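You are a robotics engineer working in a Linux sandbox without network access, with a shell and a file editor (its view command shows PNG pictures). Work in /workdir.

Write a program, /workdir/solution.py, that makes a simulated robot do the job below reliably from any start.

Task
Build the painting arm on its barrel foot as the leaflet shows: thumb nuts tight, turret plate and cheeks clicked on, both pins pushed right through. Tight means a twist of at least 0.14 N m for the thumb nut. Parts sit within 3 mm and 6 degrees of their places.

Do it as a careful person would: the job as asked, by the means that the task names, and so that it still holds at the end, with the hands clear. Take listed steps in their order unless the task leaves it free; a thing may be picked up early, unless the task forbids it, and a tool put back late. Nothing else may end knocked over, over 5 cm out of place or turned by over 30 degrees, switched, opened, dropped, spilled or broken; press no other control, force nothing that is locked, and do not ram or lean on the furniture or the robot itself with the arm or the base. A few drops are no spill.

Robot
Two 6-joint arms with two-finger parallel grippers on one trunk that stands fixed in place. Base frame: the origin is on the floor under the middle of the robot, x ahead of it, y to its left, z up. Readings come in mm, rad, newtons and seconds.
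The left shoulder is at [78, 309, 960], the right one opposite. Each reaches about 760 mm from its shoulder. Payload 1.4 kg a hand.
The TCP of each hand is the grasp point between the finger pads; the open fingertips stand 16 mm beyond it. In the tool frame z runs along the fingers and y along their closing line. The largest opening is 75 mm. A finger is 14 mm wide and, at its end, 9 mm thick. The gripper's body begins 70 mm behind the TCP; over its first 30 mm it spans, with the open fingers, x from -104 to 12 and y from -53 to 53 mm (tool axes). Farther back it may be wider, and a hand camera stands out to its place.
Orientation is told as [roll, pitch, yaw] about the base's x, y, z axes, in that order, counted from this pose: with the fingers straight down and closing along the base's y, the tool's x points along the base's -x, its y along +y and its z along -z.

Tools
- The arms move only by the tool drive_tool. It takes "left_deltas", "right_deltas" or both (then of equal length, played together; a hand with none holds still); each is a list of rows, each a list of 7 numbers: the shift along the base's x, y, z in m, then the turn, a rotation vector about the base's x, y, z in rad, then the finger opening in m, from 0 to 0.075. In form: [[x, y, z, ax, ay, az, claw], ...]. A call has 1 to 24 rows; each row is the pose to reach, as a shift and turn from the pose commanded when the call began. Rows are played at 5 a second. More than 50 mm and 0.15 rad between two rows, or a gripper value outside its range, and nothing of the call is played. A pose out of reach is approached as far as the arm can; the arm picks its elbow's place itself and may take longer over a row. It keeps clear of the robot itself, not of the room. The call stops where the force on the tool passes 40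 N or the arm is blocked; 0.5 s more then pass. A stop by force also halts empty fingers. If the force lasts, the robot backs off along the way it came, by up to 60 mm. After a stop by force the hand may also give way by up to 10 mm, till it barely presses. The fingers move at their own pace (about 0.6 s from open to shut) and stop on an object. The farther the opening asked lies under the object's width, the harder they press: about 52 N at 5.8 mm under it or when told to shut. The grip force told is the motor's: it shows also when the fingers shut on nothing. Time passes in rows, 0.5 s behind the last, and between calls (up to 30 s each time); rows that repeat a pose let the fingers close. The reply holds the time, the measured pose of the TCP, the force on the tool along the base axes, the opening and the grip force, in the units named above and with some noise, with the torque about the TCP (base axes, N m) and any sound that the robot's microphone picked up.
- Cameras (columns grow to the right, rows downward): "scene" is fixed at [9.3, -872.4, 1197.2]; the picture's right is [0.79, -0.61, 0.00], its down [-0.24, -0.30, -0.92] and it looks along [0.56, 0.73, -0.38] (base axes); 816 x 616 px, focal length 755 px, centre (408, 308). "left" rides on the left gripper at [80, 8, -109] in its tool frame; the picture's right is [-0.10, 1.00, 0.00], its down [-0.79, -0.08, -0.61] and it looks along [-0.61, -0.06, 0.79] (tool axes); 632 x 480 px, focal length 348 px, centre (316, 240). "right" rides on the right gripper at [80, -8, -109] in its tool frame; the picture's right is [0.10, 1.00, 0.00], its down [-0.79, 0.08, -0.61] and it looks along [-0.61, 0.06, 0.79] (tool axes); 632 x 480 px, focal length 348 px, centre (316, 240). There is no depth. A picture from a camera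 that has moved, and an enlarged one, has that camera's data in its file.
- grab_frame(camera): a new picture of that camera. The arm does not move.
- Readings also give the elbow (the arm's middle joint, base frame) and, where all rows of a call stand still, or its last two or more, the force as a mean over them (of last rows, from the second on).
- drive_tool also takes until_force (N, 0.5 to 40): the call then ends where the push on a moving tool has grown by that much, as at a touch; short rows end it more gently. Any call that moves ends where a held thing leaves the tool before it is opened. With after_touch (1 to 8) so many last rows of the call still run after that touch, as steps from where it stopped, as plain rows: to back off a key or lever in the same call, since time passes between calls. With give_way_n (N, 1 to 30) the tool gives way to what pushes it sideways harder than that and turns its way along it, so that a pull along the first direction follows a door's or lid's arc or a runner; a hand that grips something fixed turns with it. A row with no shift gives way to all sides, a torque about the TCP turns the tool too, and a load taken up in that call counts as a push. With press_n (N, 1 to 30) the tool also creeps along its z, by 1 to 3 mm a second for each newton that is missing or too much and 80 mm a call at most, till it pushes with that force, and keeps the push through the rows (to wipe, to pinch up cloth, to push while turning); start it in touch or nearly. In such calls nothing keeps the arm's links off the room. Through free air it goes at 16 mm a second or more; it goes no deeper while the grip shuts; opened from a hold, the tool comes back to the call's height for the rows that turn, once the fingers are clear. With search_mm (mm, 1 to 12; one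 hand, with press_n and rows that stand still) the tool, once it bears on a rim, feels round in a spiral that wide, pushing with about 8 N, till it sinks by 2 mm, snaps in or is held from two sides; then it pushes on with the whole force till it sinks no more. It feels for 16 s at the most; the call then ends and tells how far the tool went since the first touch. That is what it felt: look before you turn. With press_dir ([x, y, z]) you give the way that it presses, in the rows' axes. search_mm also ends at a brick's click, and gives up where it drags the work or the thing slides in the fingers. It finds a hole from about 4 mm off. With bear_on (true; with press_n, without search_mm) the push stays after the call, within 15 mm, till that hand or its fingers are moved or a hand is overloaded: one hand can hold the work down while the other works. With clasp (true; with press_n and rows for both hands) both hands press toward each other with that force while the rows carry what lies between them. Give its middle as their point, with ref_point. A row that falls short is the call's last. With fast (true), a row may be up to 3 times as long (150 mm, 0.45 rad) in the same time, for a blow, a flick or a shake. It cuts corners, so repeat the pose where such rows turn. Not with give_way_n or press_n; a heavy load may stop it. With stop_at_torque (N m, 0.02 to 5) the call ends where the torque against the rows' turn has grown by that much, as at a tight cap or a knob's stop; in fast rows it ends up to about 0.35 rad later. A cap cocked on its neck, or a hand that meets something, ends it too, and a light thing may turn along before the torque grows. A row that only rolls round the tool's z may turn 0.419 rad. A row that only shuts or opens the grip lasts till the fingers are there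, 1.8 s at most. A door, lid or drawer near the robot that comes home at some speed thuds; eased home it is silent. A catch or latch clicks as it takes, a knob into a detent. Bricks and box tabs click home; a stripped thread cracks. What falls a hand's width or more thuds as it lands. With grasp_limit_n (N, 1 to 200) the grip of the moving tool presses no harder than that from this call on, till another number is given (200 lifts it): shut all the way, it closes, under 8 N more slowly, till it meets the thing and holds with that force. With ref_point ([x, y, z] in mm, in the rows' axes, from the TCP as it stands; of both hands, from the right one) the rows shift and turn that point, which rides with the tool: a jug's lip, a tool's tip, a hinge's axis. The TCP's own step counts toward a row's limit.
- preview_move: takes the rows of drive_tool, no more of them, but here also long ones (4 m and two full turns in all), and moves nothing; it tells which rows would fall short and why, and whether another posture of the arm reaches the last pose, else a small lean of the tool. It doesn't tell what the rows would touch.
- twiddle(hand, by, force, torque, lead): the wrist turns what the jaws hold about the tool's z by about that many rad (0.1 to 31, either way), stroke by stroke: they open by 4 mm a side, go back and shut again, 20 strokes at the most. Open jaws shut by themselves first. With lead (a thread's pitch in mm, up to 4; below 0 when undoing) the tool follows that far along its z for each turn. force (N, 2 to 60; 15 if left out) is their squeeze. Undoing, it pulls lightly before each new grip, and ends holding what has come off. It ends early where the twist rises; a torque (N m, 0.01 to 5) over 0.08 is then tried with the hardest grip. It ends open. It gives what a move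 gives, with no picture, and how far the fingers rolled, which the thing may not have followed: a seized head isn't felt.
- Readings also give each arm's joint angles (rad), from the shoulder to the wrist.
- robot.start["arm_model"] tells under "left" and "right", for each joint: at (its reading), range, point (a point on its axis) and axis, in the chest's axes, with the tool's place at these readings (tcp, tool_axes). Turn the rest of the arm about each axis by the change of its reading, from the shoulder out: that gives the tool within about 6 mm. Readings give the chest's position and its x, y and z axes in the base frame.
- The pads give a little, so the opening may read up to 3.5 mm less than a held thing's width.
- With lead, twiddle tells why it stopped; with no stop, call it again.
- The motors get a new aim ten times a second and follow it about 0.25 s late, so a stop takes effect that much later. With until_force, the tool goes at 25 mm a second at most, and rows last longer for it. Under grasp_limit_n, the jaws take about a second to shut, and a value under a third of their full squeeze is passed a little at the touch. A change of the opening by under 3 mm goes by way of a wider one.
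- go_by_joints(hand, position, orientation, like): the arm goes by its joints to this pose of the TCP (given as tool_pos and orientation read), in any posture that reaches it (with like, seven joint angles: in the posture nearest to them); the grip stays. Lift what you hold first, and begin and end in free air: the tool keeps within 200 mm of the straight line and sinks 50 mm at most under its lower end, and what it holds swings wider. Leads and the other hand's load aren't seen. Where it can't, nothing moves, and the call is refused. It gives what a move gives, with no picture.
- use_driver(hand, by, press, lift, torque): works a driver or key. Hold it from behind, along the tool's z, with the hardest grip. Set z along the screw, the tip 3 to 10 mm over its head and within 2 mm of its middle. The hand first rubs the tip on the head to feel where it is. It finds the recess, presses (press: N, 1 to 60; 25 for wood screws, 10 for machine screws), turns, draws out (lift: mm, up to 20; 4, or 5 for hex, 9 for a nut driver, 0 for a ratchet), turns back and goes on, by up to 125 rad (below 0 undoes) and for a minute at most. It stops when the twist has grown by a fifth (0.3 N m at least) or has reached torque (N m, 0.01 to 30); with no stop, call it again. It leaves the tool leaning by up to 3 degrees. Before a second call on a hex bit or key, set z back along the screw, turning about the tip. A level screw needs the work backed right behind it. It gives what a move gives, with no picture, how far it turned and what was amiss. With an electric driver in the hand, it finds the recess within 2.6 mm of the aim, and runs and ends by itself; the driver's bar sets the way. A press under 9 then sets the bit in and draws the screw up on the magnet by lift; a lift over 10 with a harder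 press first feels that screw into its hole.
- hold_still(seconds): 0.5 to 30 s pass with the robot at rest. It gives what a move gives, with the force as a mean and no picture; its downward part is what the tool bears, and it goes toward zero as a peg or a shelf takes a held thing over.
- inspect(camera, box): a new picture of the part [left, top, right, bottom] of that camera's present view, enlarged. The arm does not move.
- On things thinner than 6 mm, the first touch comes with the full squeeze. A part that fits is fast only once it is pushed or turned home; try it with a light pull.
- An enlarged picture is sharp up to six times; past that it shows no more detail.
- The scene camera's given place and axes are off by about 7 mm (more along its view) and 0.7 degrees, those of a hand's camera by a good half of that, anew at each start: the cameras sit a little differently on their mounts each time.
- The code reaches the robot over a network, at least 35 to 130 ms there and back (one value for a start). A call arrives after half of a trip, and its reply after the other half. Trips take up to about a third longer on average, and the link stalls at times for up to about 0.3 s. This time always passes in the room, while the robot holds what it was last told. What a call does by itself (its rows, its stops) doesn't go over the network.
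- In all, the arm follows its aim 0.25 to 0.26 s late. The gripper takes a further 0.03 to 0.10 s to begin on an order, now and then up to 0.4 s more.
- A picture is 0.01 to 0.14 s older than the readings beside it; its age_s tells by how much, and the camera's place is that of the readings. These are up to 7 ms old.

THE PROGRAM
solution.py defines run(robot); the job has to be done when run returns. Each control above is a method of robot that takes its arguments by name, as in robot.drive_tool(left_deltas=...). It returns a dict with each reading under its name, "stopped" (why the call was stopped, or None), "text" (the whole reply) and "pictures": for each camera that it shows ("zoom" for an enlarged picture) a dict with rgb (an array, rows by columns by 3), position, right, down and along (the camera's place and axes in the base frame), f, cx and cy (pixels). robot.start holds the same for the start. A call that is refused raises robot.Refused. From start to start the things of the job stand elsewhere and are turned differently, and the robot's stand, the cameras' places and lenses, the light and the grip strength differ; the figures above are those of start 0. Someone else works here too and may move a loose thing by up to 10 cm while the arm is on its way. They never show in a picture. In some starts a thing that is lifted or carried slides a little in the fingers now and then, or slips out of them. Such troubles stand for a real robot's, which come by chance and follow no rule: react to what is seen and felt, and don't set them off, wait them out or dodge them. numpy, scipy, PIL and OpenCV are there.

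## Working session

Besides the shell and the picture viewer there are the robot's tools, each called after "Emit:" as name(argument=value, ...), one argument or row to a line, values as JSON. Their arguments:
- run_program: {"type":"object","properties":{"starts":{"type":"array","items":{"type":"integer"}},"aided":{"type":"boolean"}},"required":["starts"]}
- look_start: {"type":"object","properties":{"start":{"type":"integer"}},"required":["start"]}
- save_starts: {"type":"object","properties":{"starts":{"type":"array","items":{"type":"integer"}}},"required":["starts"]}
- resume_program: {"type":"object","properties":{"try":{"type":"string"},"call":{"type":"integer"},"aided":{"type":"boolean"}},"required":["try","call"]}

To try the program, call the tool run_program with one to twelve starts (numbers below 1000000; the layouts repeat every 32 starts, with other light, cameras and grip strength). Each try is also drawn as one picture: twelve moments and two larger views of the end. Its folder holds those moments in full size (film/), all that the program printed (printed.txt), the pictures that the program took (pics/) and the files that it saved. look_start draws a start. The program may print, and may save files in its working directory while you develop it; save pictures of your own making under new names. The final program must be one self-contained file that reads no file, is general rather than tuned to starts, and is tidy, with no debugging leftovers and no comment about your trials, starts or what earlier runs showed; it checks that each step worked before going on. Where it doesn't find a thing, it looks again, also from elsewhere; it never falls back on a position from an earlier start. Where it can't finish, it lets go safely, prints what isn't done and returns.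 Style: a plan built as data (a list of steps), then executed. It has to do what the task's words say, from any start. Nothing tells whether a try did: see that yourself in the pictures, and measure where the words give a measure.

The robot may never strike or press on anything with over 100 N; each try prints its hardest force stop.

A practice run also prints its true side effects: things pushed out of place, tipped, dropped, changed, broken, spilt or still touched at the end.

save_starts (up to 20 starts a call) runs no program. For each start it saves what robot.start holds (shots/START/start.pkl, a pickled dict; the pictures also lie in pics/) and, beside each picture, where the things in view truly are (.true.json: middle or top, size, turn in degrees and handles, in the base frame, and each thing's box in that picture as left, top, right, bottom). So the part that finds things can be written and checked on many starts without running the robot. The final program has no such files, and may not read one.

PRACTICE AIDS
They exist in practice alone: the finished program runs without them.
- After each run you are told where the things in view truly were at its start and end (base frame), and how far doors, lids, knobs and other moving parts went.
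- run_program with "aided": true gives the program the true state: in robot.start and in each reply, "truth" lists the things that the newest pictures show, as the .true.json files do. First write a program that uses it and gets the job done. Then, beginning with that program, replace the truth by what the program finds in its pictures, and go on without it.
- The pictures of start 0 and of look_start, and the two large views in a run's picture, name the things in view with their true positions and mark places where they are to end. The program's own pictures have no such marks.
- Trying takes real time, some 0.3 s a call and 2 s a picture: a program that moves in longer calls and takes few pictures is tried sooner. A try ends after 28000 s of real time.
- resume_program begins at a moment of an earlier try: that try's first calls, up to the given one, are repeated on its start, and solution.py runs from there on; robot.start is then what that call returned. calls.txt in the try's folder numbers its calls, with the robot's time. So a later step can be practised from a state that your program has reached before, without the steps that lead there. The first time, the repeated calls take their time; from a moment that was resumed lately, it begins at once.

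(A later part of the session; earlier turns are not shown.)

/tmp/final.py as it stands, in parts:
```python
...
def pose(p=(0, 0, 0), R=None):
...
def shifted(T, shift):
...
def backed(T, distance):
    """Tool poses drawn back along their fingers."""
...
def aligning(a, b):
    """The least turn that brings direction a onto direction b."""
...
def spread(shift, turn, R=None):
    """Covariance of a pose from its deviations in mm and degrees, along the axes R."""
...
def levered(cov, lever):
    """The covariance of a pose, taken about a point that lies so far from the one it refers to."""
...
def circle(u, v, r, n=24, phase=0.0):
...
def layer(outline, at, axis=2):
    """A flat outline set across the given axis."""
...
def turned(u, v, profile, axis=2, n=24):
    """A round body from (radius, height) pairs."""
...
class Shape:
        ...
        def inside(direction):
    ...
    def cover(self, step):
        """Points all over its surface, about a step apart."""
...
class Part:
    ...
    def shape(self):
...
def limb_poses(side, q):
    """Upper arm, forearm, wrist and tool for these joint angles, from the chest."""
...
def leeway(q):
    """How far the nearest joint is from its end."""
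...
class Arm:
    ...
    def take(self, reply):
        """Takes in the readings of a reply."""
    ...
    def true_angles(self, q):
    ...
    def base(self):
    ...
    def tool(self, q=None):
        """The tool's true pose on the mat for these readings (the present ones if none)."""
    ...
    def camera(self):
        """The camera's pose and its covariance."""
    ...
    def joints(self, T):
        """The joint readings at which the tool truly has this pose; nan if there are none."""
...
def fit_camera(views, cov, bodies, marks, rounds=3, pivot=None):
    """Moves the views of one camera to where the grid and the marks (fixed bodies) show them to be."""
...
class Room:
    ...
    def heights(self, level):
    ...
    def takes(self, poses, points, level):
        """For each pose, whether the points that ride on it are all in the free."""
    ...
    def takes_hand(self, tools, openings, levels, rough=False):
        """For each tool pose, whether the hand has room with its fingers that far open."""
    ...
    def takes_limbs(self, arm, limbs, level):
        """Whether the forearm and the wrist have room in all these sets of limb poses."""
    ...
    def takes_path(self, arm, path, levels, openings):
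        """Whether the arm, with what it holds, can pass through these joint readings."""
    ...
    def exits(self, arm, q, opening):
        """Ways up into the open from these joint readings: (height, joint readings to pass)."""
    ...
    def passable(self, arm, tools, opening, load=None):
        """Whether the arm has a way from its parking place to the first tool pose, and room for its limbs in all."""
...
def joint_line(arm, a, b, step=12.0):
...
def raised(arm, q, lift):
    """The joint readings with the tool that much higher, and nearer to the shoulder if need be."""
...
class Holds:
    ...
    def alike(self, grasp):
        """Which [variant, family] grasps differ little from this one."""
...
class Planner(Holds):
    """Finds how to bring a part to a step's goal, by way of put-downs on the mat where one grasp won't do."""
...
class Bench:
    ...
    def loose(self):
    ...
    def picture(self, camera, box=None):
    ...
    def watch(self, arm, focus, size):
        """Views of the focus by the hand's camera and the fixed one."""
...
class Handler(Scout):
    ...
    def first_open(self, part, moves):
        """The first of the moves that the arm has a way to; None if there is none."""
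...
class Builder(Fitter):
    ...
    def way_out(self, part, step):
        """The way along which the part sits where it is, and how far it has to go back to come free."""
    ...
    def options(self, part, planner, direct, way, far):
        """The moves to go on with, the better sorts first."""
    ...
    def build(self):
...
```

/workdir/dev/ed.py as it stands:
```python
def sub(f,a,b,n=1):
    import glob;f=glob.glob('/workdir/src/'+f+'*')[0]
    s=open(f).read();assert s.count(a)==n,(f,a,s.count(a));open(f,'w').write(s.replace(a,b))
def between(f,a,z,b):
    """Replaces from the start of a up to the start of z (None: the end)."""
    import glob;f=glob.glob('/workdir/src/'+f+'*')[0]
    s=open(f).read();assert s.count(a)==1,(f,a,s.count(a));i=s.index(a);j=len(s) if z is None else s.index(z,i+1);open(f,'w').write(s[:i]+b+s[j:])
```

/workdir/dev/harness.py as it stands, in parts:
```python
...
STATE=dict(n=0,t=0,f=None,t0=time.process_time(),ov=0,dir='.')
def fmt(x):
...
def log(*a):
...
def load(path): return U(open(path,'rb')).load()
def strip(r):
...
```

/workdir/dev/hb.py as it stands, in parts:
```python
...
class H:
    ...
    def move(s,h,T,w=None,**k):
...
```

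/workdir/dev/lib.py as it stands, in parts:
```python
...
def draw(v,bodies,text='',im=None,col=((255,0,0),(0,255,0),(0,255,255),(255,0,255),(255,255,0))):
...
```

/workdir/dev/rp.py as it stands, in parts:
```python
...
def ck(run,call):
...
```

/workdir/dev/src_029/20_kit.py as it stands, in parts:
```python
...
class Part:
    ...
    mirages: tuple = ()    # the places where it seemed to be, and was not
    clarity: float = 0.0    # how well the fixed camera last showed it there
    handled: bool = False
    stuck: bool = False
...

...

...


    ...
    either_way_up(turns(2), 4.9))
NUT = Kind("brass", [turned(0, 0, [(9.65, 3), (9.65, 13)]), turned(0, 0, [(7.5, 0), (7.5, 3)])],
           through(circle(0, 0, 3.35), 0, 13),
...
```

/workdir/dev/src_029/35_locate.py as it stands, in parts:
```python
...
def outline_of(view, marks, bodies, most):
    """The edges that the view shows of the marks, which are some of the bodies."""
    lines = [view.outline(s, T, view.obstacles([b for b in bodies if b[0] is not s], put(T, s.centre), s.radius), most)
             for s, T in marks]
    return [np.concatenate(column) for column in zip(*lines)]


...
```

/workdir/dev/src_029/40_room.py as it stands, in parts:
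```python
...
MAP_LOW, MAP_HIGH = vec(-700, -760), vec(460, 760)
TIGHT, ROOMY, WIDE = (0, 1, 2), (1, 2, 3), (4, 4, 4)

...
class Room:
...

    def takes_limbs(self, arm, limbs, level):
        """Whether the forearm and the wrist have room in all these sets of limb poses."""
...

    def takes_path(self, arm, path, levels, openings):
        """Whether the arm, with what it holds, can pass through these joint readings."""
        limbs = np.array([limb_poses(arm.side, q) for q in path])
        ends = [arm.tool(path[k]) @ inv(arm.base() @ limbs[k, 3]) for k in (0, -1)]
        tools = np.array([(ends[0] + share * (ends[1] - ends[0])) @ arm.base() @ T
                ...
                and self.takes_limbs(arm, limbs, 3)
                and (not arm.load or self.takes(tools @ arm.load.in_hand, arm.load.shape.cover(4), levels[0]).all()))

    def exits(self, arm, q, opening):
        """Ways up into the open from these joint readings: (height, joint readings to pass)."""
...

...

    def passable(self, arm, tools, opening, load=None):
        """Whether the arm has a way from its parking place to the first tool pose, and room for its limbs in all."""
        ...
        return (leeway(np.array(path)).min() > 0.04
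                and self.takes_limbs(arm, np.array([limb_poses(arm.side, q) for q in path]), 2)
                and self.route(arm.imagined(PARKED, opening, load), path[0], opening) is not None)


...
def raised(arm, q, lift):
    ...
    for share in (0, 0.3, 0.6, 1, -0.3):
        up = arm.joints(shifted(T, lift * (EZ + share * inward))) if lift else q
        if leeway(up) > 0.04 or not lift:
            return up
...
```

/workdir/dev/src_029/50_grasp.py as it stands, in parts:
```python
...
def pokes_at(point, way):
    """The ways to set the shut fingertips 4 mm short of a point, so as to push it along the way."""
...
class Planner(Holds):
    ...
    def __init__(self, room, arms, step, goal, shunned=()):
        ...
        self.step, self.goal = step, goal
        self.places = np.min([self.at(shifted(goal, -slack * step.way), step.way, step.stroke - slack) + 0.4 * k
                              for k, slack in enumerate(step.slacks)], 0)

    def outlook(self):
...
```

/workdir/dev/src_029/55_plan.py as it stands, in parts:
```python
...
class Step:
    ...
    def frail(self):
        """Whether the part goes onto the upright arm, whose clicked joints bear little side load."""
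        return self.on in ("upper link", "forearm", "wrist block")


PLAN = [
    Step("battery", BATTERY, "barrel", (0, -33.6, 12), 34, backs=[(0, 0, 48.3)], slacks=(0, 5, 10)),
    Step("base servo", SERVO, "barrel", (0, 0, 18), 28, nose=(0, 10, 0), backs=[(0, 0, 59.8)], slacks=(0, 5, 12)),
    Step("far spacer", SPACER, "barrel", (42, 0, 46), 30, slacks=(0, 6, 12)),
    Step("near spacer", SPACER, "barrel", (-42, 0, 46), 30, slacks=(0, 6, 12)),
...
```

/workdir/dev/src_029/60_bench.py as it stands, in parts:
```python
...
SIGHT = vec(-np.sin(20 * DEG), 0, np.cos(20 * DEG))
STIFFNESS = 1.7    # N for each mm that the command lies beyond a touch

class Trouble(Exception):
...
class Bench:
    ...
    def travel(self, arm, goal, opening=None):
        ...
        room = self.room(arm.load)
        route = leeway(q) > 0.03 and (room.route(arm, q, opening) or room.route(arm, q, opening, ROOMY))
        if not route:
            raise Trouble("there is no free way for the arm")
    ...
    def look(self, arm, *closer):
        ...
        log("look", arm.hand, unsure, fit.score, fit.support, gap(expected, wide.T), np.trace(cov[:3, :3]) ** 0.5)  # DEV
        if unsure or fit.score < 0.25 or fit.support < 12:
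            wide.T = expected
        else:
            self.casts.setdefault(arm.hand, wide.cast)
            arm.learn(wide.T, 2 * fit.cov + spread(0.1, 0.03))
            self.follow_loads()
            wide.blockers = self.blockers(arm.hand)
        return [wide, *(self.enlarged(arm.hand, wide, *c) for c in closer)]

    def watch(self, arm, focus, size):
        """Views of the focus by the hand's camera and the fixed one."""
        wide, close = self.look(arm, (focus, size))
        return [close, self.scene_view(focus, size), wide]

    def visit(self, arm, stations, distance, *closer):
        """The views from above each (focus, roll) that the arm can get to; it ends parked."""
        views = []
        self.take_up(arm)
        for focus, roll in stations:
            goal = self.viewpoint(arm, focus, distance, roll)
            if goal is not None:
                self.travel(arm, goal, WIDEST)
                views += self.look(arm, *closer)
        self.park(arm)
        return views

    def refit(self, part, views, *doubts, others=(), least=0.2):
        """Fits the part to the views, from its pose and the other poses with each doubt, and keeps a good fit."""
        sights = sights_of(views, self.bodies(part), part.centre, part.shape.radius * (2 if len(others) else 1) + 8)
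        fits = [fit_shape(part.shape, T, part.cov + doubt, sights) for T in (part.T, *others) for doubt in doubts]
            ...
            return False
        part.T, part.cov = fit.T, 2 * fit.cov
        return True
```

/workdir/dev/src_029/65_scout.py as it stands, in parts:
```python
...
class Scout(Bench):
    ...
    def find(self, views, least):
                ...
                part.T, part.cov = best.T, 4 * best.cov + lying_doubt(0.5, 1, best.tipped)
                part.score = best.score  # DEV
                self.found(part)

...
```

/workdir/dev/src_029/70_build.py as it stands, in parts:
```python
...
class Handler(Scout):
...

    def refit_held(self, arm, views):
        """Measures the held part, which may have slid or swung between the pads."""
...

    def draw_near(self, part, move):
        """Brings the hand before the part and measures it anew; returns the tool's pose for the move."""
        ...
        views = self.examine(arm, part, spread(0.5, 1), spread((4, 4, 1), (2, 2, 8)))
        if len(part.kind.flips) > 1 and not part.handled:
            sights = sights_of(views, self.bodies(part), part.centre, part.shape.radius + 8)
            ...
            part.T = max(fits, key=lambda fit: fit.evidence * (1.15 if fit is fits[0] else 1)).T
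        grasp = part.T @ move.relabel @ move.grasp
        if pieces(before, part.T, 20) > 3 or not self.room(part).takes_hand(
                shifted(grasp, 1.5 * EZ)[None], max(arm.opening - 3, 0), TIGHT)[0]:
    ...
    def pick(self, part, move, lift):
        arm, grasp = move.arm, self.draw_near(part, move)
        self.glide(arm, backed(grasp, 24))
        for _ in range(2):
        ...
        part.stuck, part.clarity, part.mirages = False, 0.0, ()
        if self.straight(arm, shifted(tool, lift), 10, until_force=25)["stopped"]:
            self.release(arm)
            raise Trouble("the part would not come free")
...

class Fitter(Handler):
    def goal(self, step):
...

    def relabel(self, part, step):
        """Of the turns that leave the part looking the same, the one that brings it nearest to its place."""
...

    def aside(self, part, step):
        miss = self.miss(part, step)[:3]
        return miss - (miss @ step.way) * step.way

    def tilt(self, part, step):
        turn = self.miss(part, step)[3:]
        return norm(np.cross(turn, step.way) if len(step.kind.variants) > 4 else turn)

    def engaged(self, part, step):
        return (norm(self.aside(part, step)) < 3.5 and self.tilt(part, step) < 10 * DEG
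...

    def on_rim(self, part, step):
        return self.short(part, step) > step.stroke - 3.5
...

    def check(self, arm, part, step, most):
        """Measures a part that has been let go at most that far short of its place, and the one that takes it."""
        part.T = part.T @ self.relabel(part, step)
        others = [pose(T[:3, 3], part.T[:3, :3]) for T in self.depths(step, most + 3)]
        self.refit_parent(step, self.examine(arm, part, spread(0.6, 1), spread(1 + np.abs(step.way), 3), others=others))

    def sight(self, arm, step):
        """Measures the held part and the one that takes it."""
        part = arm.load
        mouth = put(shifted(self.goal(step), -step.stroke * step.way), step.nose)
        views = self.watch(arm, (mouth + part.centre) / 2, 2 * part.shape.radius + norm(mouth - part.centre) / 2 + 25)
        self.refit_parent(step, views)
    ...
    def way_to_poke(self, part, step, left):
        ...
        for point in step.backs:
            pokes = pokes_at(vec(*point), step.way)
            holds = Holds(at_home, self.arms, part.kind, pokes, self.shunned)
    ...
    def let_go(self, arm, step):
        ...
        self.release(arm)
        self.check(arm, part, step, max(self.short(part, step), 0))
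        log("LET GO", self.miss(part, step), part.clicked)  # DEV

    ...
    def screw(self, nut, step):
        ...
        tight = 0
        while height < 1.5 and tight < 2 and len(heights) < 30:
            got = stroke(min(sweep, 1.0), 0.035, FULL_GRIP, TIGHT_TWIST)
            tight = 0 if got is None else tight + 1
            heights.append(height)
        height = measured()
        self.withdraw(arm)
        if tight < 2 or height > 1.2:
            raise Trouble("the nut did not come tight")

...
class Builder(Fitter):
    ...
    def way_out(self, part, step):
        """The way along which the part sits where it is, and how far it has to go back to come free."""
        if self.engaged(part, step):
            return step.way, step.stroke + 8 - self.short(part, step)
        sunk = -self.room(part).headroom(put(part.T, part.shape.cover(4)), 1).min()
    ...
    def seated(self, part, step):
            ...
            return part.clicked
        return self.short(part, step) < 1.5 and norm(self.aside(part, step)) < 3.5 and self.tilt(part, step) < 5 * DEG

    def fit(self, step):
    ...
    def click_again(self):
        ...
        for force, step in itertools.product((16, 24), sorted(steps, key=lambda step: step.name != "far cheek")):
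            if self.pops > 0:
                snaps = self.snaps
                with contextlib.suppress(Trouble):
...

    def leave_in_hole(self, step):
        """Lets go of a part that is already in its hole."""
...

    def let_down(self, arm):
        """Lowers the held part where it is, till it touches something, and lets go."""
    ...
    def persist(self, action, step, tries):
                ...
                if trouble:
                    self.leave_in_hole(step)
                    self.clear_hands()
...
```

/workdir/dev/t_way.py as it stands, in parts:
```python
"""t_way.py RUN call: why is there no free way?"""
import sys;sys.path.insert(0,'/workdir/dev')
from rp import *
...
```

View /workdir/view/a.png

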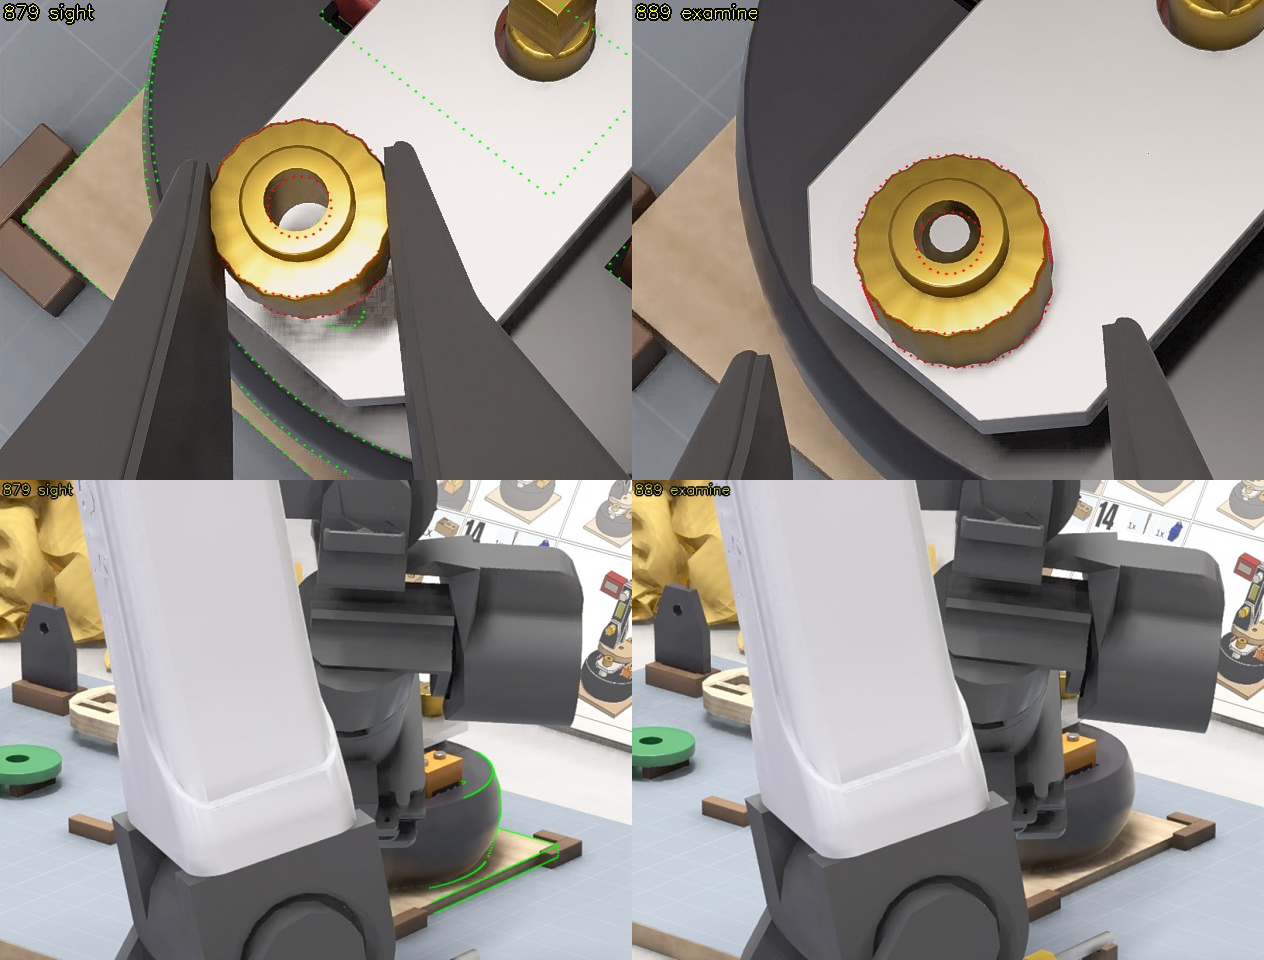

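```bash
cd /workdir && cat > dev/e30.py <<'E'
import re,sys;sys.path.insert(0,'/workdir/dev')
from ed import *
sub('20','turned(0, 0, [(7.5, 0), (7.5, 3)])','turned(0, 0, [(5.9, 0), (5.9, 3)])')
sub('20','''    clarity: float = 0.0    # how well the fixed camera last showed it there
''','''    score: float = 0.0    # how well the last pictures bore out its pose
    clarity: float = 0.0    # how well the fixed camera last showed it there
''')
sub('55','''        return self.on in ("upper link", "forearm", "wrist block")
''','''        return self.on in ("upper link", "forearm", "wrist block")

    @property
    def guided(self):
        """Whether the part is round and goes in so deep that its hole keeps it straight."""
        return len(self.kind.variants) > 4 and self.stroke >= 30
''')
sub('65','                part.score = best.score  # DEV\n','')
sub('60','        part.T, part.cov = fit.T, 2 * fit.cov\n','        part.T, part.cov, part.score = fit.T, 2 * fit.cov, fit.score\n')

# ---- the way follows the parent
f='/workdir/src/70_build.py';s=open(f).read()
i=s.index('class Fitter');head,body=s[:i],s[i:]
body=body.replace('step.way','self.way(step)')
body=body.replace('np.abs(self.way(step))','np.abs(step.way)').replace('pokes_at(vec(*point), self.way(step))','pokes_at(vec(*point), step.way)')
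open(f,'w').write(head+body)
sub('70','''    def relabel(self, part, step):''','''    def way(self, step):
        """The way in, as the part that takes the step's part now stands."""
        return self.goal(step)[:3, :3] @ step.way

    def relabel(self, part, step):''')
between('70','    def aside(self, part, step):','    def tilt(','''    def aside(self, part, step):
        """The shift that would bring the part in line: at its nose, or at the hole's mouth once the nose is inside."""
        miss, way = self.miss(part, step), self.way(step)
        shift = miss[:3] - np.clip(step.stroke - miss[:3] @ way, 0, step.stroke) * np.cross(miss[3:], way)
        return shift - (shift @ way) * way

''')
between('70','    def engaged(self, part, step):','    def on_rim(','''    def engaged(self, part, step, slack=1.0):
        return (norm(self.aside(part, step)) < 3.5 * slack and self.tilt(part, step) < 10 * DEG * slack
                and -3 * slack < self.short(part, step) < step.stroke + 2 * slack)

''')
between('70','    def check(self, arm, part, step, most):','    def sight(','''    def check(self, arm, part, step, most):
        """Measures a part that has been let go at most that far short of its place, and the one that takes it."""
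        part.T = part.T @ self.relabel(part, step)
        if step.guided:
            part.T = pose(part.T[:3, 3], aligning(part.T[:3, :3] @ step.way, self.way(step)) @ part.T[:3, :3])
        others = [pose(T[:3, 3], part.T[:3, :3]) for T in self.depths(step, most + 3)]
        views = self.examine(arm, part, spread(0.6, 1), spread(1 + np.abs(step.way), 3), others=others)
        self.refit_parent(step, views)
        return views

''')
sub('70','''        self.check(arm, part, step, max(self.short(part, step), 0))
''','''        views = self.check(arm, part, step, max(self.short(part, step), 0))
        if not (step.guided or part.clicked):
            self.mind_flips(part, views)
''')
sub('70','''        return self.short(part, step) < 1.5 and norm(self.aside(part, step)) < 3.5 and self.tilt(part, step) < 5 * DEG
''','''        return self.engaged(part, step) and self.short(part, step) < 1.5 and (step.guided or self.tilt(part, step) < 5 * DEG)
''')
sub('70','''        if self.engaged(part, step):
            return self.way(step), step.stroke + 8 - self.short(part, step)''','''        if self.engaged(part, step, 2):
            return self.way(step), step.stroke + 8 - self.short(part, step)''')
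sub('70','''            if self.pops > 0:
                snaps = self.snaps''','''            if self.pops > 0 and step.name in self.fitted:
                snaps = self.snaps''')

# ---- flips and poor fits
sub('70','''    def refit_held(self, arm, views):''','''    def make_sure(self, part, views):
        """Seeks a better fit round about for a part that the views bear out poorly, and gives it up if there is none."""
        if part.score < 0.42:
            around = [shifted(part.T, shift) for far, count in ((12, 6), (24, 12)) for shift in layer(circle(0, 0, far, count), 0)]
            self.refit(part, views, spread((4, 4, 1), (2, 2, 8)), others=around)
        if part.score < LIKELY:
            self.lose(part)
            raise Trouble("the part is not where it should be")

    def mind_flips(self, part, views):
        """Takes the part to lie the other way round if the views clearly show it so."""
        sights = sights_of(views, self.bodies(part), part.centre, part.shape.radius + 8)
        fits = [judged(part.kind, part.T @ flip, False, 1.2, sights, None, 2000) for flip in part.kind.flips]
        best = max(fits, key=lambda fit: fit.evidence)
        log("flips", name_of(part.kind), part.handled, [(f.score, f.evidence) for f in fits])  # DEV
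        if best.score > LIKELY and best.evidence > (1.3 if part.handled else 1.12) * fits[0].evidence + 10:
            log("FLIPPED", name_of(part.kind))  # DEV
            part.T = best.T

    def refit_held(self, arm, views):''')
between('70','        if len(part.kind.flips) > 1 and not part.handled:','        grasp = part.T @ move.relabel @ move.grasp\n        if pieces','''        if not in_hole:
            self.make_sure(part, views)
            self.mind_flips(part, views)
''')
sub('70','def draw_near(self, part, move):','def draw_near(self, part, move, in_hole=False):')
sub('70','''        arm, grasp = move.arm, self.draw_near(part, move)
''','''        upward = lift[2] > 0.7 * norm(lift)
        arm, grasp = move.arm, self.draw_near(part, move, not upward)
''')
sub('70','until_force=25)["stopped"]:\n            self.release(arm)','until_force=25 if upward else 14)["stopped"]:\n            self.release(arm)')

# ---- nuts
sub('70','''        while height < 1.5 and tight < 2 and len(heights) < 30:
            got = stroke(min(sweep, 1.0), 0.035, FULL_GRIP, TIGHT_TWIST)
            tight = 0 if got is None else tight + 1
            heights.append(height)
        height = measured()
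        self.withdraw(arm)
        if tight < 2 or height > 1.2:
''','''        for _ in range(int(14 / min(sweep, 1.0))):
            if -1.8 < height < 1.5 and tight < 2:
                tight = 0 if stroke(min(sweep, 1.0), 0.035, FULL_GRIP, TIGHT_TWIST) is None else tight + 1
        height = measured()
        self.withdraw(arm)
        if tight < 2 and height < -1.8:
            nut.T, nut.stuck = self.goal(step) @ NUT.flips[1], True
            raise Trouble("the nut is upside down")
        if tight < 2 or height > 1.2:
''')

# ---- a part at its hole when a trouble comes
between('70','    def leave_in_hole(self, step):','    def let_down(','''    def leave_hole(self, step):
        """Lets go of a held part that is well in its hole, and draws back one that has only begun to go in."""
        for arm in self.arms:
            if arm.load and arm.load.kind is step.kind and self.engaged(arm.load, step, 2):
                if self.on_rim(arm.load, step):
                    self.straight(arm, shifted(arm.tool(), -12 * self.way(step)), 3, until_force=14)
                else:
                    self.release(arm)

''')
sub('70','self.leave_in_hole(step)','self.leave_hole(step)')

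# ---- exits
sub('40','TIGHT, ROOMY, WIDE = (0, 1, 2), (1, 2, 3), (4, 4, 4)','''# The maps for the fingertips, the fingers' roots, the palm and the limbs:
SCANT, TIGHT, ROOMY, WIDE = (0, 0, 1, 1), (0, 1, 2, 2), (1, 2, 3, 2), (4, 4, 4, 3)''')
between('40','    def takes_limbs(','    def takes_path(','''    def takes_limbs(self, arm, path, level):
        """Whether the forearm and the wrist have room at all these joint readings."""
        errors = arm.true_angles(path[0]) - path[0]
        limbs = arm.base() @ np.array([limb_poses(arm.side, q + errors) for q in path])
        return all(self.takes(limbs[:, k], LIMBS[k].cover(15), level).all() for k in (1, 2))

''')
between('40','        limbs = np.array([limb_poses(arm.side, q) for q in path])\n        ends','                and (not arm.load','''        read = [arm.base() @ limb_poses(arm.side, q)[3] for q in path]
        ends = [arm.tool(path[k]) @ inv(read[k]) for k in (0, -1)]
        tools = np.array([(ends[0] + share * (ends[1] - ends[0])) @ T for share, T in zip(np.linspace(0, 1, len(path)), read)])
        return (all(self.takes_hand(tools, opening, levels).all() for opening in openings)
                and self.takes_limbs(arm, path, levels[3])
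''')
between('40','    def exits(','    def passable(','''    def exits(self, arm, q, opening, hemmed_in=False):
        """Ways up into the open from these joint readings: (length, joint readings to pass)."""
        T, found = arm.tool(q), []
        firsts = [T] if arm.load else [T, backed(T, 40)]
        if hemmed_in:
            firsts += [shifted(T, step) for far in (12, 25) for step in layer(circle(0, 0, far, 8), 8)]
        for first in firsts:
            out, levels = [] if first is T else [arm.joints(first)], SCANT if hemmed_in else TIGHT
            if out and not (leeway(out[0]) > 0.04 and self.takes_path(arm, np.array(out), TIGHT, [opening])):
                continue
            start, length = [q, *out][-1], norm(gap(T, first)[:3])
            found.append((length, out))
            for lift in (30, 60, 100, 150, 220):
                up = raised(arm, start, lift)
                if up is not None and self.takes_path(arm, joint_line(arm, start, up)[1:], levels, [opening]):
                    found.append((length + lift, [*out, up]))
            if len(found) > (12 if hemmed_in else 2):
                break
        return found

    def route(self, arm, goal, opening, levels=WIDE, hemmed_in=False):
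        """The legs (joint readings, opening) of a way to the goal, as low as is safe; None if there is none."""
        pairs = sorted(itertools.product(self.exits(arm, arm.q, arm.width, hemmed_in), self.exits(arm, goal, opening)),
                       key=lambda pair: pair[0][0] + pair[1][0])
        for detour in ([], [PARKED]):
            for (_, out), (_, back_in) in pairs:
                down = [*detour, *back_in[::-1], goal]
                across = [[arm.q, *out][-1], *down[:len(detour) + 1]]
                if all(self.takes_path(arm, joint_line(arm, a, b), levels, {arm.width, opening})
                       for a, b in itertools.pairwise(across)):
                    return [(q, None) for q in out] + [(q, None if arm.load else opening) for q in down]
        return None

''')
sub('40','self.takes_limbs(arm, np.array([limb_poses(arm.side, q) for q in path]), 2)','self.takes_limbs(arm, path, TIGHT[3])')
sub('40','''        up = arm.joints(shifted(T, lift * (EZ + share * inward))) if lift else q
        if leeway(up) > 0.04 or not lift:''','''        up = arm.joints(shifted(T, lift * (EZ + share * inward)))
        if leeway(up) > 0.04:''')
sub('60','''        route = leeway(q) > 0.03 and (room.route(arm, q, opening) or room.route(arm, q, opening, ROOMY))
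''','''        routes = (room.route(arm, q, opening, *terms) for terms in ((WIDE,), (ROOMY,), (ROOMY, True), (TIGHT, True)))
        route = leeway(q) > 0.03 and next(filter(None, routes), None)
''')

# ---- fitted parts as landmarks
sub('35','view.obstacles([b for b in bodies if b[0] is not s], put(T, s.centre), s.radius), most)\n             for s, T in marks]',
 'view.obstacles(others(s, T), put(T, s.centre), s.radius), most) for s, T in marks]')
sub('35','''    """The edges that the view shows of the marks, which are some of the bodies."""
''','''    """The edges that the view shows of the marks, which are some of the bodies."""
    def others(shape, T):
        return [body for body in bodies if body[0] is not shape or not np.allclose(body[1], T)]

''')
between('60','        if unsure or fit.score < 0.25 or fit.support < 12:','        return [wide, *(self.enlarged','''        if unsure or fit.score < 0.25 or fit.support < 12:
            wide.T = expected
        else:
            self.casts.setdefault(arm.hand, wide.cast)
            self.learn(arm, [wide], 2 * fit.cov + spread(0.1, 0.03))
        views = [wide, *(self.enlarged(arm.hand, wide, *c) for c in closer)]
        if wide.T is expected or np.trace(fit.cov[:3, :3]) > 1:
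            self.look_at_work(arm, views)
        return views

    def learn(self, arm, views, cov):
        arm.learn(views[0].T, cov)
        self.follow_loads()
        for view in views:
            view.T, view.blockers = arm.camera()[0], self.blockers(arm.hand)

    def look_at_work(self, arm, views):
        """Where its camera sees little of the mat, the arm learns where it is from the firmly fitted parts."""
        firm = [(self.fitted[name].shape, self.fitted[name].T) for name in FIRM if name in self.fitted]
        before, prior = views[0].T, 4 * arm.camera()[1] + spread(0.5, 0.1)
        fit = fit_camera(views, prior, self.bodies(), self.landmarks() + firm)
        log("look at work", arm.hand, fit.score, fit.support, gap(before, views[0].T), fit.doubt())  # DEV
        if fit.score > 0.3 and fit.support > 15:
            self.learn(arm, views, 3 * fit.cov + levered(spread(0.3, 0.3), views[0].eye - (0, 15, 90)))
        else:
            for view in views:
                view.T = before

#X''')
s=open('/workdir/src/60_bench.py').read()
s=s.replace('#X        return [wide, *(self.enlarged(arm.hand, wide, *c) for c in closer)]\n\n','')
s=s.replace('STIFFNESS = 1.7 ','FIRM = ("bridge plate", "far thumb nut", "near thumb nut", "turret plate", "far cheek", "near cheek")\nSTIFFNESS = 1.7 ')
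open('/workdir/src/60_bench.py','w').write(s)
E
python dev/e30.py && python -c "
import sys;sys.path.insert(0,'dev');import harness" && grep -n "self.way(step)" src/70_build.py | awk 'length>130' | cut -c1-170; grep -n "(0, 0, 0))" src/50_grasp.py
```

```text
349:            if self.straight(arm, shifted(arm.tool(), -out * self.way(step)), 3, until_force=14 if step.frail else 25)["stopped"]:
54:        ok[askew] = own.takes_hand(tools[askew], gaps[askew] + 6, (0, 0, 0))
```

```bash
cd /workdir && cat > dev/e31.py <<'E'
import re,sys;sys.path.insert(0,'/workdir/dev')
from ed import *
sub('50','''                              for k, slack in enumerate(step.slacks)], 0)
''','''                              for k, slack in enumerate(step.slacks)], 0) + [self.blindness(arm) for arm in arms]

    def blindness(self, arm):
        """The cost of each [variant, family] hold for leaving the hole at or beyond the edge of the hand's picture."""
        x, y, z = np.moveaxis(np.linalg.inv(self.grasps.tools @ arm.mount)[..., :3, :] @ (*(self.step.nose + 8 * self.step.way), 1), -1, 0)
        spare = np.minimum(0.9 * z - np.abs(x), 0.69 * z - np.abs(y)) / np.abs(z)
        return (2 - 14 * spare).clip(0, 3)
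''')
E
python dev/e31.py; cat > dev/t_blind.py <<'E'
import sys;sys.path.insert(0,'/workdir/dev')
from rp import *
for run in sys.argv[2:]:
    for l in open(glob.glob('runs/'+run)[0]+'/log.txt'):
        w=l.split()
        if len(w)>3 and w[1]=='CHECKPOINT' and re.search(sys.argv[1],l) if (re:=__import__('re')) else 0:
            b=ck(run,int(w[0]));step=next(s for s in PLAN if s.name not in b.fitted)
            part=next(p for p in b.loose() if p.kind is step.kind);o=[]
            for blind in(0,1):
                old=Planner.blindness
                if not blind: Planner.blindness=lambda s,a:np.zeros(s.grasps.tools.shape[:2])
                pl=Planner(b.room(part),b.arms,step,b.goal(step));Planner.blindness=old
                m=b.first_open(part,b.options(part,pl,True,*b.way_out(part,step)))
                x=pl.blindness(m.arm)[pl.alike(m.grasp)].mean() if m and m.purpose=='fit' else -1
                o+=[m and '%s %s %.2f blind %.1f %s'%(m.purpose,m.arm.hand,m.cost,x,fmt(m.grasp))]
            print(run[-3:],step.name,'|',o[0],'|',o[1] if o[1]!=o[0] else 'same',flush=True)
E
(python dev/t_blind.py 'upper link|pin|brush' 029_start134 029_start128 029_start136 > view/o1.txt 2>&1 &  python dev/t_blind.py 'upper link|pin|brush|wrist|forearm' 029_start143 029_start141 > view/o2.txt 2>&1; wait); cat view/o1.txt view/o2.txt
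```

```text
134 upper link | fit right 1.90 blind 2.8 [-5.4 0.0 110.5|0.0 130.0 -0.0] | fit right 4.90 blind 2.8 [-5.4 0.0 110.5|0.0 130.0 0.0]
128 upper link | fit right 1.31 blind 0.1 [-3.5 0.0 84.1|0.0 150.0 0.0] | same
128 shoulder pin | fit right 2.57 blind 0.0 [-14.4 0.0 4.5|-0.0 130.0 -0.0] | same
128 elbow pin | fit right 1.77 blind 0.0 [-14.1 0.0 8.4|0.0 140.0 0.0] | same
128 brush | fit right 1.53 blind 0.8 [-4.3 1.2 20.4|18.3 139.0 -6.7] | fit right 1.57 blind 0.2 [-5.3 -1.4 21.5|-19.6 148.9 5.3]
136 upper link | fit right 1.90 blind 2.7 [-5.4 0.0 110.5|0.0 130.0 -0.0] | fit right 2.58 blind 0.7 [-4.5 0.0 83.4|0.0 140.0 0.0]
136 shoulder pin | fit right 4.09 blind 0.0 [-14.5 -6.7 6.7|15.5 140.0 58.0] | same
143 upper link | fit right 1.47 blind 2.2 [-4.5 0.0 103.4|0.0 140.0 -0.0] | fit right 2.45 blind 0.9 [-4.5 0.0 83.4|0.0 140.0 -0.0]
143 shoulder pin | put down left 7.58 blind -1.0 [-7.0 13.5 -0.0|-0.0 127.3 -127.3] | same
143 forearm | fit right 1.69 blind 0.0 [0.0 -33.1 10.4|-104.1 104.1 37.9] | same
143 elbow pin | fit left 3.03 blind 0.0 [-11.6 0.0 12.7|0.0 160.0 0.0] | same
143 wrist block | fit left 2.24 blind 0.0 [0.0 17.5 22.5|110.4 110.4 -29.6] | same
143 wrist servo | put down left 5.34 blind -1.0 [1.0 0.0 31.0|0.0 180.0 0.0] | same
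143 brush | fit right 1.21 blind 0.4 [-3.4 -0.9 21.1|-19.6 148.9 5.3] | same
141 upper link | fit right 1.20 blind 1.0 [-3.5 0.0 104.1|0.0 150.0 -0.0] | fit right 1.32 blind 0.1 [-3.5 0.0 84.1|0.0 150.0 0.0]
141 shoulder pin | put down right 7.67 blind -1.0 [-7.0 13.5 -0.0|-0.0 127.3 -127.3] | same
141 forearm | put down right 5.64 blind -1.0 [0.0 29.5 9.1|110.4 110.4 -29.6] | same
141 elbow pin | fit right 3.80 blind 0.0 [-11.6 0.0 12.7|0.0 160.0 0.0] | same
141 wrist block | fit right 1.53 blind 0.0 [0.0 -3.5 22.1|-110.4 110.4 29.6] | same
141 wrist servo | fit right 2.85 blind 0.0 [0.0 -6.8 28.7|-110.4 110.4 29.6] | same
141 brush | fit right 1.20 blind 0.2 [-3.5 0.0 21.1|0.0 150.0 0.0] | same
```

```bash
cd /workdir && cat > dev/t_rp.py <<'E'
"""t_rp.py RUN call upto regex: replays from the checkpoint, prints matching log lines."""
import sys,re;sys.path.insert(0,'/workdir/dev')
from rp import *
run,call,upto,pat=sys.argv[1],int(sys.argv[2]),int(sys.argv[3]),sys.argv[4]
b=ck(run,call);lib.checkpoint=lambda *a:None;lib.ONLY=None;lib.UPTO=None
for p in b.parts+b.lost: p.__dict__.setdefault('score',0)
if not os.environ.get('SHOW'): lib.show=lambda *a:None
if not os.environ.get('BLIND'): Planner.blindness=lambda s,a:np.zeros(s.grasps.tools.shape[:2])
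def lg(*a):
    if STATE['n']>upto: raise SystemExit
    s='%d '%STATE['n']+' '.join(map(fmt,a))
    if re.search(pat,s): print(s[:190],flush=True)
lib.log=lg
b.build()
E
python dev/t_rp.py 029_start134 1105 1250 'look|MISS|TROUBLE|pushed' 2>&1 | tail -32
```

```text
1112 look right False 0.66 52.16 [0.0 -0.2 0.6|0.0 -0.1 -0.0] 1.61
1113 look at work right 0.60 76.35 [-0.5 -0.3 -0.2|0.0 -0.1 0.0] (1.06 0.21)
1118 look right False 0.58 39.76 [-0.5 -1.9 0.2|-0.0 -0.0 -0.1] 1.42
1119 look at work right 0.53 66.57 [-0.5 -0.5 -0.2|0.1 -0.1 0.0] (0.75 0.20)
1126 look right False 0.00 0.00 [0.0 0.0 0.0|0.0 0.0 0.0] 1.55
1127 look at work right 0.00 0.00 [0.0 0.0 0.0|0.0 0.0 0.0] (1.92 0.32)
1128 MISS [3.9 0.6 -56.0|0.7 -1.5 -0.7] [-0.8 -0.6 -2.2]
1137 look right False 0.00 0.00 [0.0 0.0 0.0|0.0 0.0 0.0] 1.54
1138 look at work right 0.00 0.00 [0.0 0.0 0.0|0.0 0.0 0.0] (1.89 0.32)
1139 MISS [-0.3 -0.6 -52.8|0.0 0.1 -0.0] [3.2 2.7 0.3]
1140 pushed [-3.1 -2.9 -66.7|-0.5 0.7 -0.0] [-1.3 -1.9 -1.3]
replay diverged at 1141: drive_tool vs grab_frame
```

```bash
cd /workdir && cat > dev/t_forced.py <<'E'
"""t_forced.py RUN call upto: replays to the lift, then redoes each recorded sight with the present code."""
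import sys,re;sys.path.insert(0,'/workdir/dev')
from rp import *
run,call,upto=sys.argv[1],int(sys.argv[2]),int(sys.argv[3])
b=ck(run,call);lib.checkpoint=lambda *a:None;lib.ONLY=None;lib.UPTO=None
for p in b.parts+b.lost: p.__dict__.setdefault('score',0)
Planner.blindness=lambda s,a:np.zeros(s.grasps.tools.shape[:2])
def lg(*a):
    if a[0]=='lifted': raise Halt
    if a[0] in('look at work','MISS') and go: print('  ',STATE['n'],*map(fmt,a))
lib.log=lg;go=0
try: b.build()
except Halt: pass
go=1;step=next(s for s in PLAN if s.name not in b.fitted);arm=next(a for a in b.arms if a.load);R=b.robot.R
for l in open(b.robot.run+'/log.txt'):
    w=l.split()
    if len(w)>2 and w[1]=='MISS' and STATE['n']<int(w[0])<=upto:
        n=int(w[0]);k=n
        while R[k][1]!='drive_tool' and k>STATE['n']: k-=1
        while STATE['n']<k:
            STATE['n']+=1
            if R[STATE['n']][1]=='drive_tool':
                for a in b.arms: a.take(R[STATE['n']][3])
        b.follow_loads();print('was',l.strip()[:60]);b.sight(arm,step);print('   aside',fmt(b.aside(arm.load,step)))
E
python dev/t_forced.py 029_start134 1105 1240 2>&1 | tail -32;  python dev/t_forced.py 029_start141 1503 1510 2>&1 | tail -2
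```

```text
was 1161 MISS [-0.4 0.8 -54.3|0.1 0.1 0.2] [1.6 1.4 0.0]
   1160 look at work right 0.00 0.00 [0.0 0.0 0.0|0.0 0.0 0.0] (1.90 0.32)
   1161 MISS [-1.0 -1.0 -53.7|0.0 0.2 0.0] [1.6 1.4 0.0]
   aside [-0.9 -1.0 -0.0]
was 1170 MISS [0.6 -0.5 -55.6|-0.2 -0.0 -0.1] [2.3 2.0 0.3]
   1169 look at work right 0.00 0.00 [0.0 0.0 0.0|0.0 0.0 0.0] (1.90 0.32)
   1170 MISS [0.1 -2.3 -54.9|-0.3 0.0 -0.3] [2.3 2.0 0.3]
   aside [0.1 -2.4 -0.0]
was 1188 MISS [0.3 -1.2 -6.2|-0.7 0.7 -0.4] [-0.9 1.2 8.0]
   1187 look at work right 0.43 116.98 [-1.6 -0.1 -0.8|-0.1 -0.3 -0.1] (0.86 0.17)
   1188 MISS [0.3 -1.4 -5.5|-0.8 0.7 -0.5] [-0.9 1.2 8.0]
   aside [0.9 -0.7 0.0]
was 1194 MISS [0.3 -1.3 -6.1|-0.1 0.4 -0.5] [-4.9 -2.4 5.2]
   1193 look at work right 0.41 101.53 [0.6 -1.2 0.6|0.2 0.1 0.3] (1.02 0.18)
   1194 MISS [0.4 -1.0 -5.8|-0.1 0.5 -0.5] [-4.9 -2.4 5.2]
   aside [0.8 -0.9 -0.0]
was 1200 MISS [0.3 -1.2 -6.0|0.0 0.2 -0.5] [-6.5 -3.1 4.9]
   1199 look at work right 0.48 105.29 [2.3 -0.4 0.8|0.3 0.4 0.1] (0.89 0.16)
   1200 MISS [0.5 -0.7 -6.0|0.1 0.1 -0.5] [-6.5 -3.1 4.9]
   aside [0.7 -0.8 -0.0]
was 1208 MISS [-1.2 -0.1 -51.0|-0.4 -0.7 -0.2] [3.5 2.4 0.3]
   1207 look at work right 0.00 0.00 [0.0 0.0 0.0|0.0 0.0 0.0] (1.74 0.30)
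   1208 MISS [-1.2 -0.8 -50.6|-0.4 -0.6 -0.7] [3.5 2.4 0.3]
   aside [-1.2 -0.8 -0.0]
was 1219 MISS [0.3 -0.6 -53.9|-0.2 0.0 -0.3] [2.8 2.4 0.3]
   1218 look at work right 0.00 0.00 [0.0 0.0 0.0|0.0 0.0 0.0] (1.82 0.31)
   1219 MISS [0.2 -1.1 -53.7|-0.2 0.1 -0.6] [2.8 2.4 0.3]
   aside [0.2 -1.2 -0.0]
was 1236 MISS [0.5 -0.1 -6.1|-0.5 0.8 -0.4] [-0.2 0.6 5.6]
   1235 look at work right 0.43 93.71 [-1.0 -0.4 -0.5|-0.0 -0.1 -0.0] (0.85 0.18)
   1236 MISS [0.6 0.4 -5.7|-0.5 0.8 -0.5] [-0.2 0.6 5.6]
   aside [1.2 0.8 -0.0]
```

```bash
cd /workdir && cat >> dev/t_forced.py <<'E'
if len(sys.argv)>4:
    STATE['n']=k;views=b.watch(arm,vec(*eval(sys.argv[4])),60) if 0 else None
E
cat > dev/x1.py <<'E'
import sys;sys.argv=['','029_start134','1105','1188']
import os;sys.path.insert(0,'/workdir/dev')
import harness,lib
V=[]
lib.show=lambda t,v,bb:V.append(v)
exec(open('dev/t_forced.py').read().split('if len(sys.argv)>4')[0])
bodies=[(p.shape,p.T) for p in [arm.load,b.fitted['near cheek'],b.fitted['far cheek'],b.fitted['turret plate']]]
for n in('near cheek','far cheek','turret plate'): print(n,fmt(b.fitted[n].T))
print(fmt(arm.load.T))
ims=[lib.draw(v,bodies,'')[...,::-1] for v in V[-1]]
a=cv2.resize(ims[0][:200,180:480],None,fx=3,fy=3);c=cv2.resize(ims[1][ims[1].shape[0]//2:,ims[1].shape[1]//4:-ims[1].shape[1]//4],(900,600));w=cv2.resize(ims[2],(900,600))
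r=cv2.resize(V[-1][0].rgb[:200,180:480,::-1],None,fx=3,fy=3);r=(255*(r/255.)**0.55).astype(np.uint8)
cv2.imwrite('view/a.png',np.vstack([np.hstack([a,c]),np.hstack([r,w])]))
E
python dev/x1.py | tail -4
```

```text
near cheek [-14.4 24.1 69.4|-0.1 -0.2 -0.7]
far cheek [16.1 23.6 69.6|-0.1 -0.1 -0.4]
turret plate [1.3 1.2 69.4|-0.7 0.3 -1.0]
[1.4 27.1 78.4|0.1 -0.4 -0.5]
```

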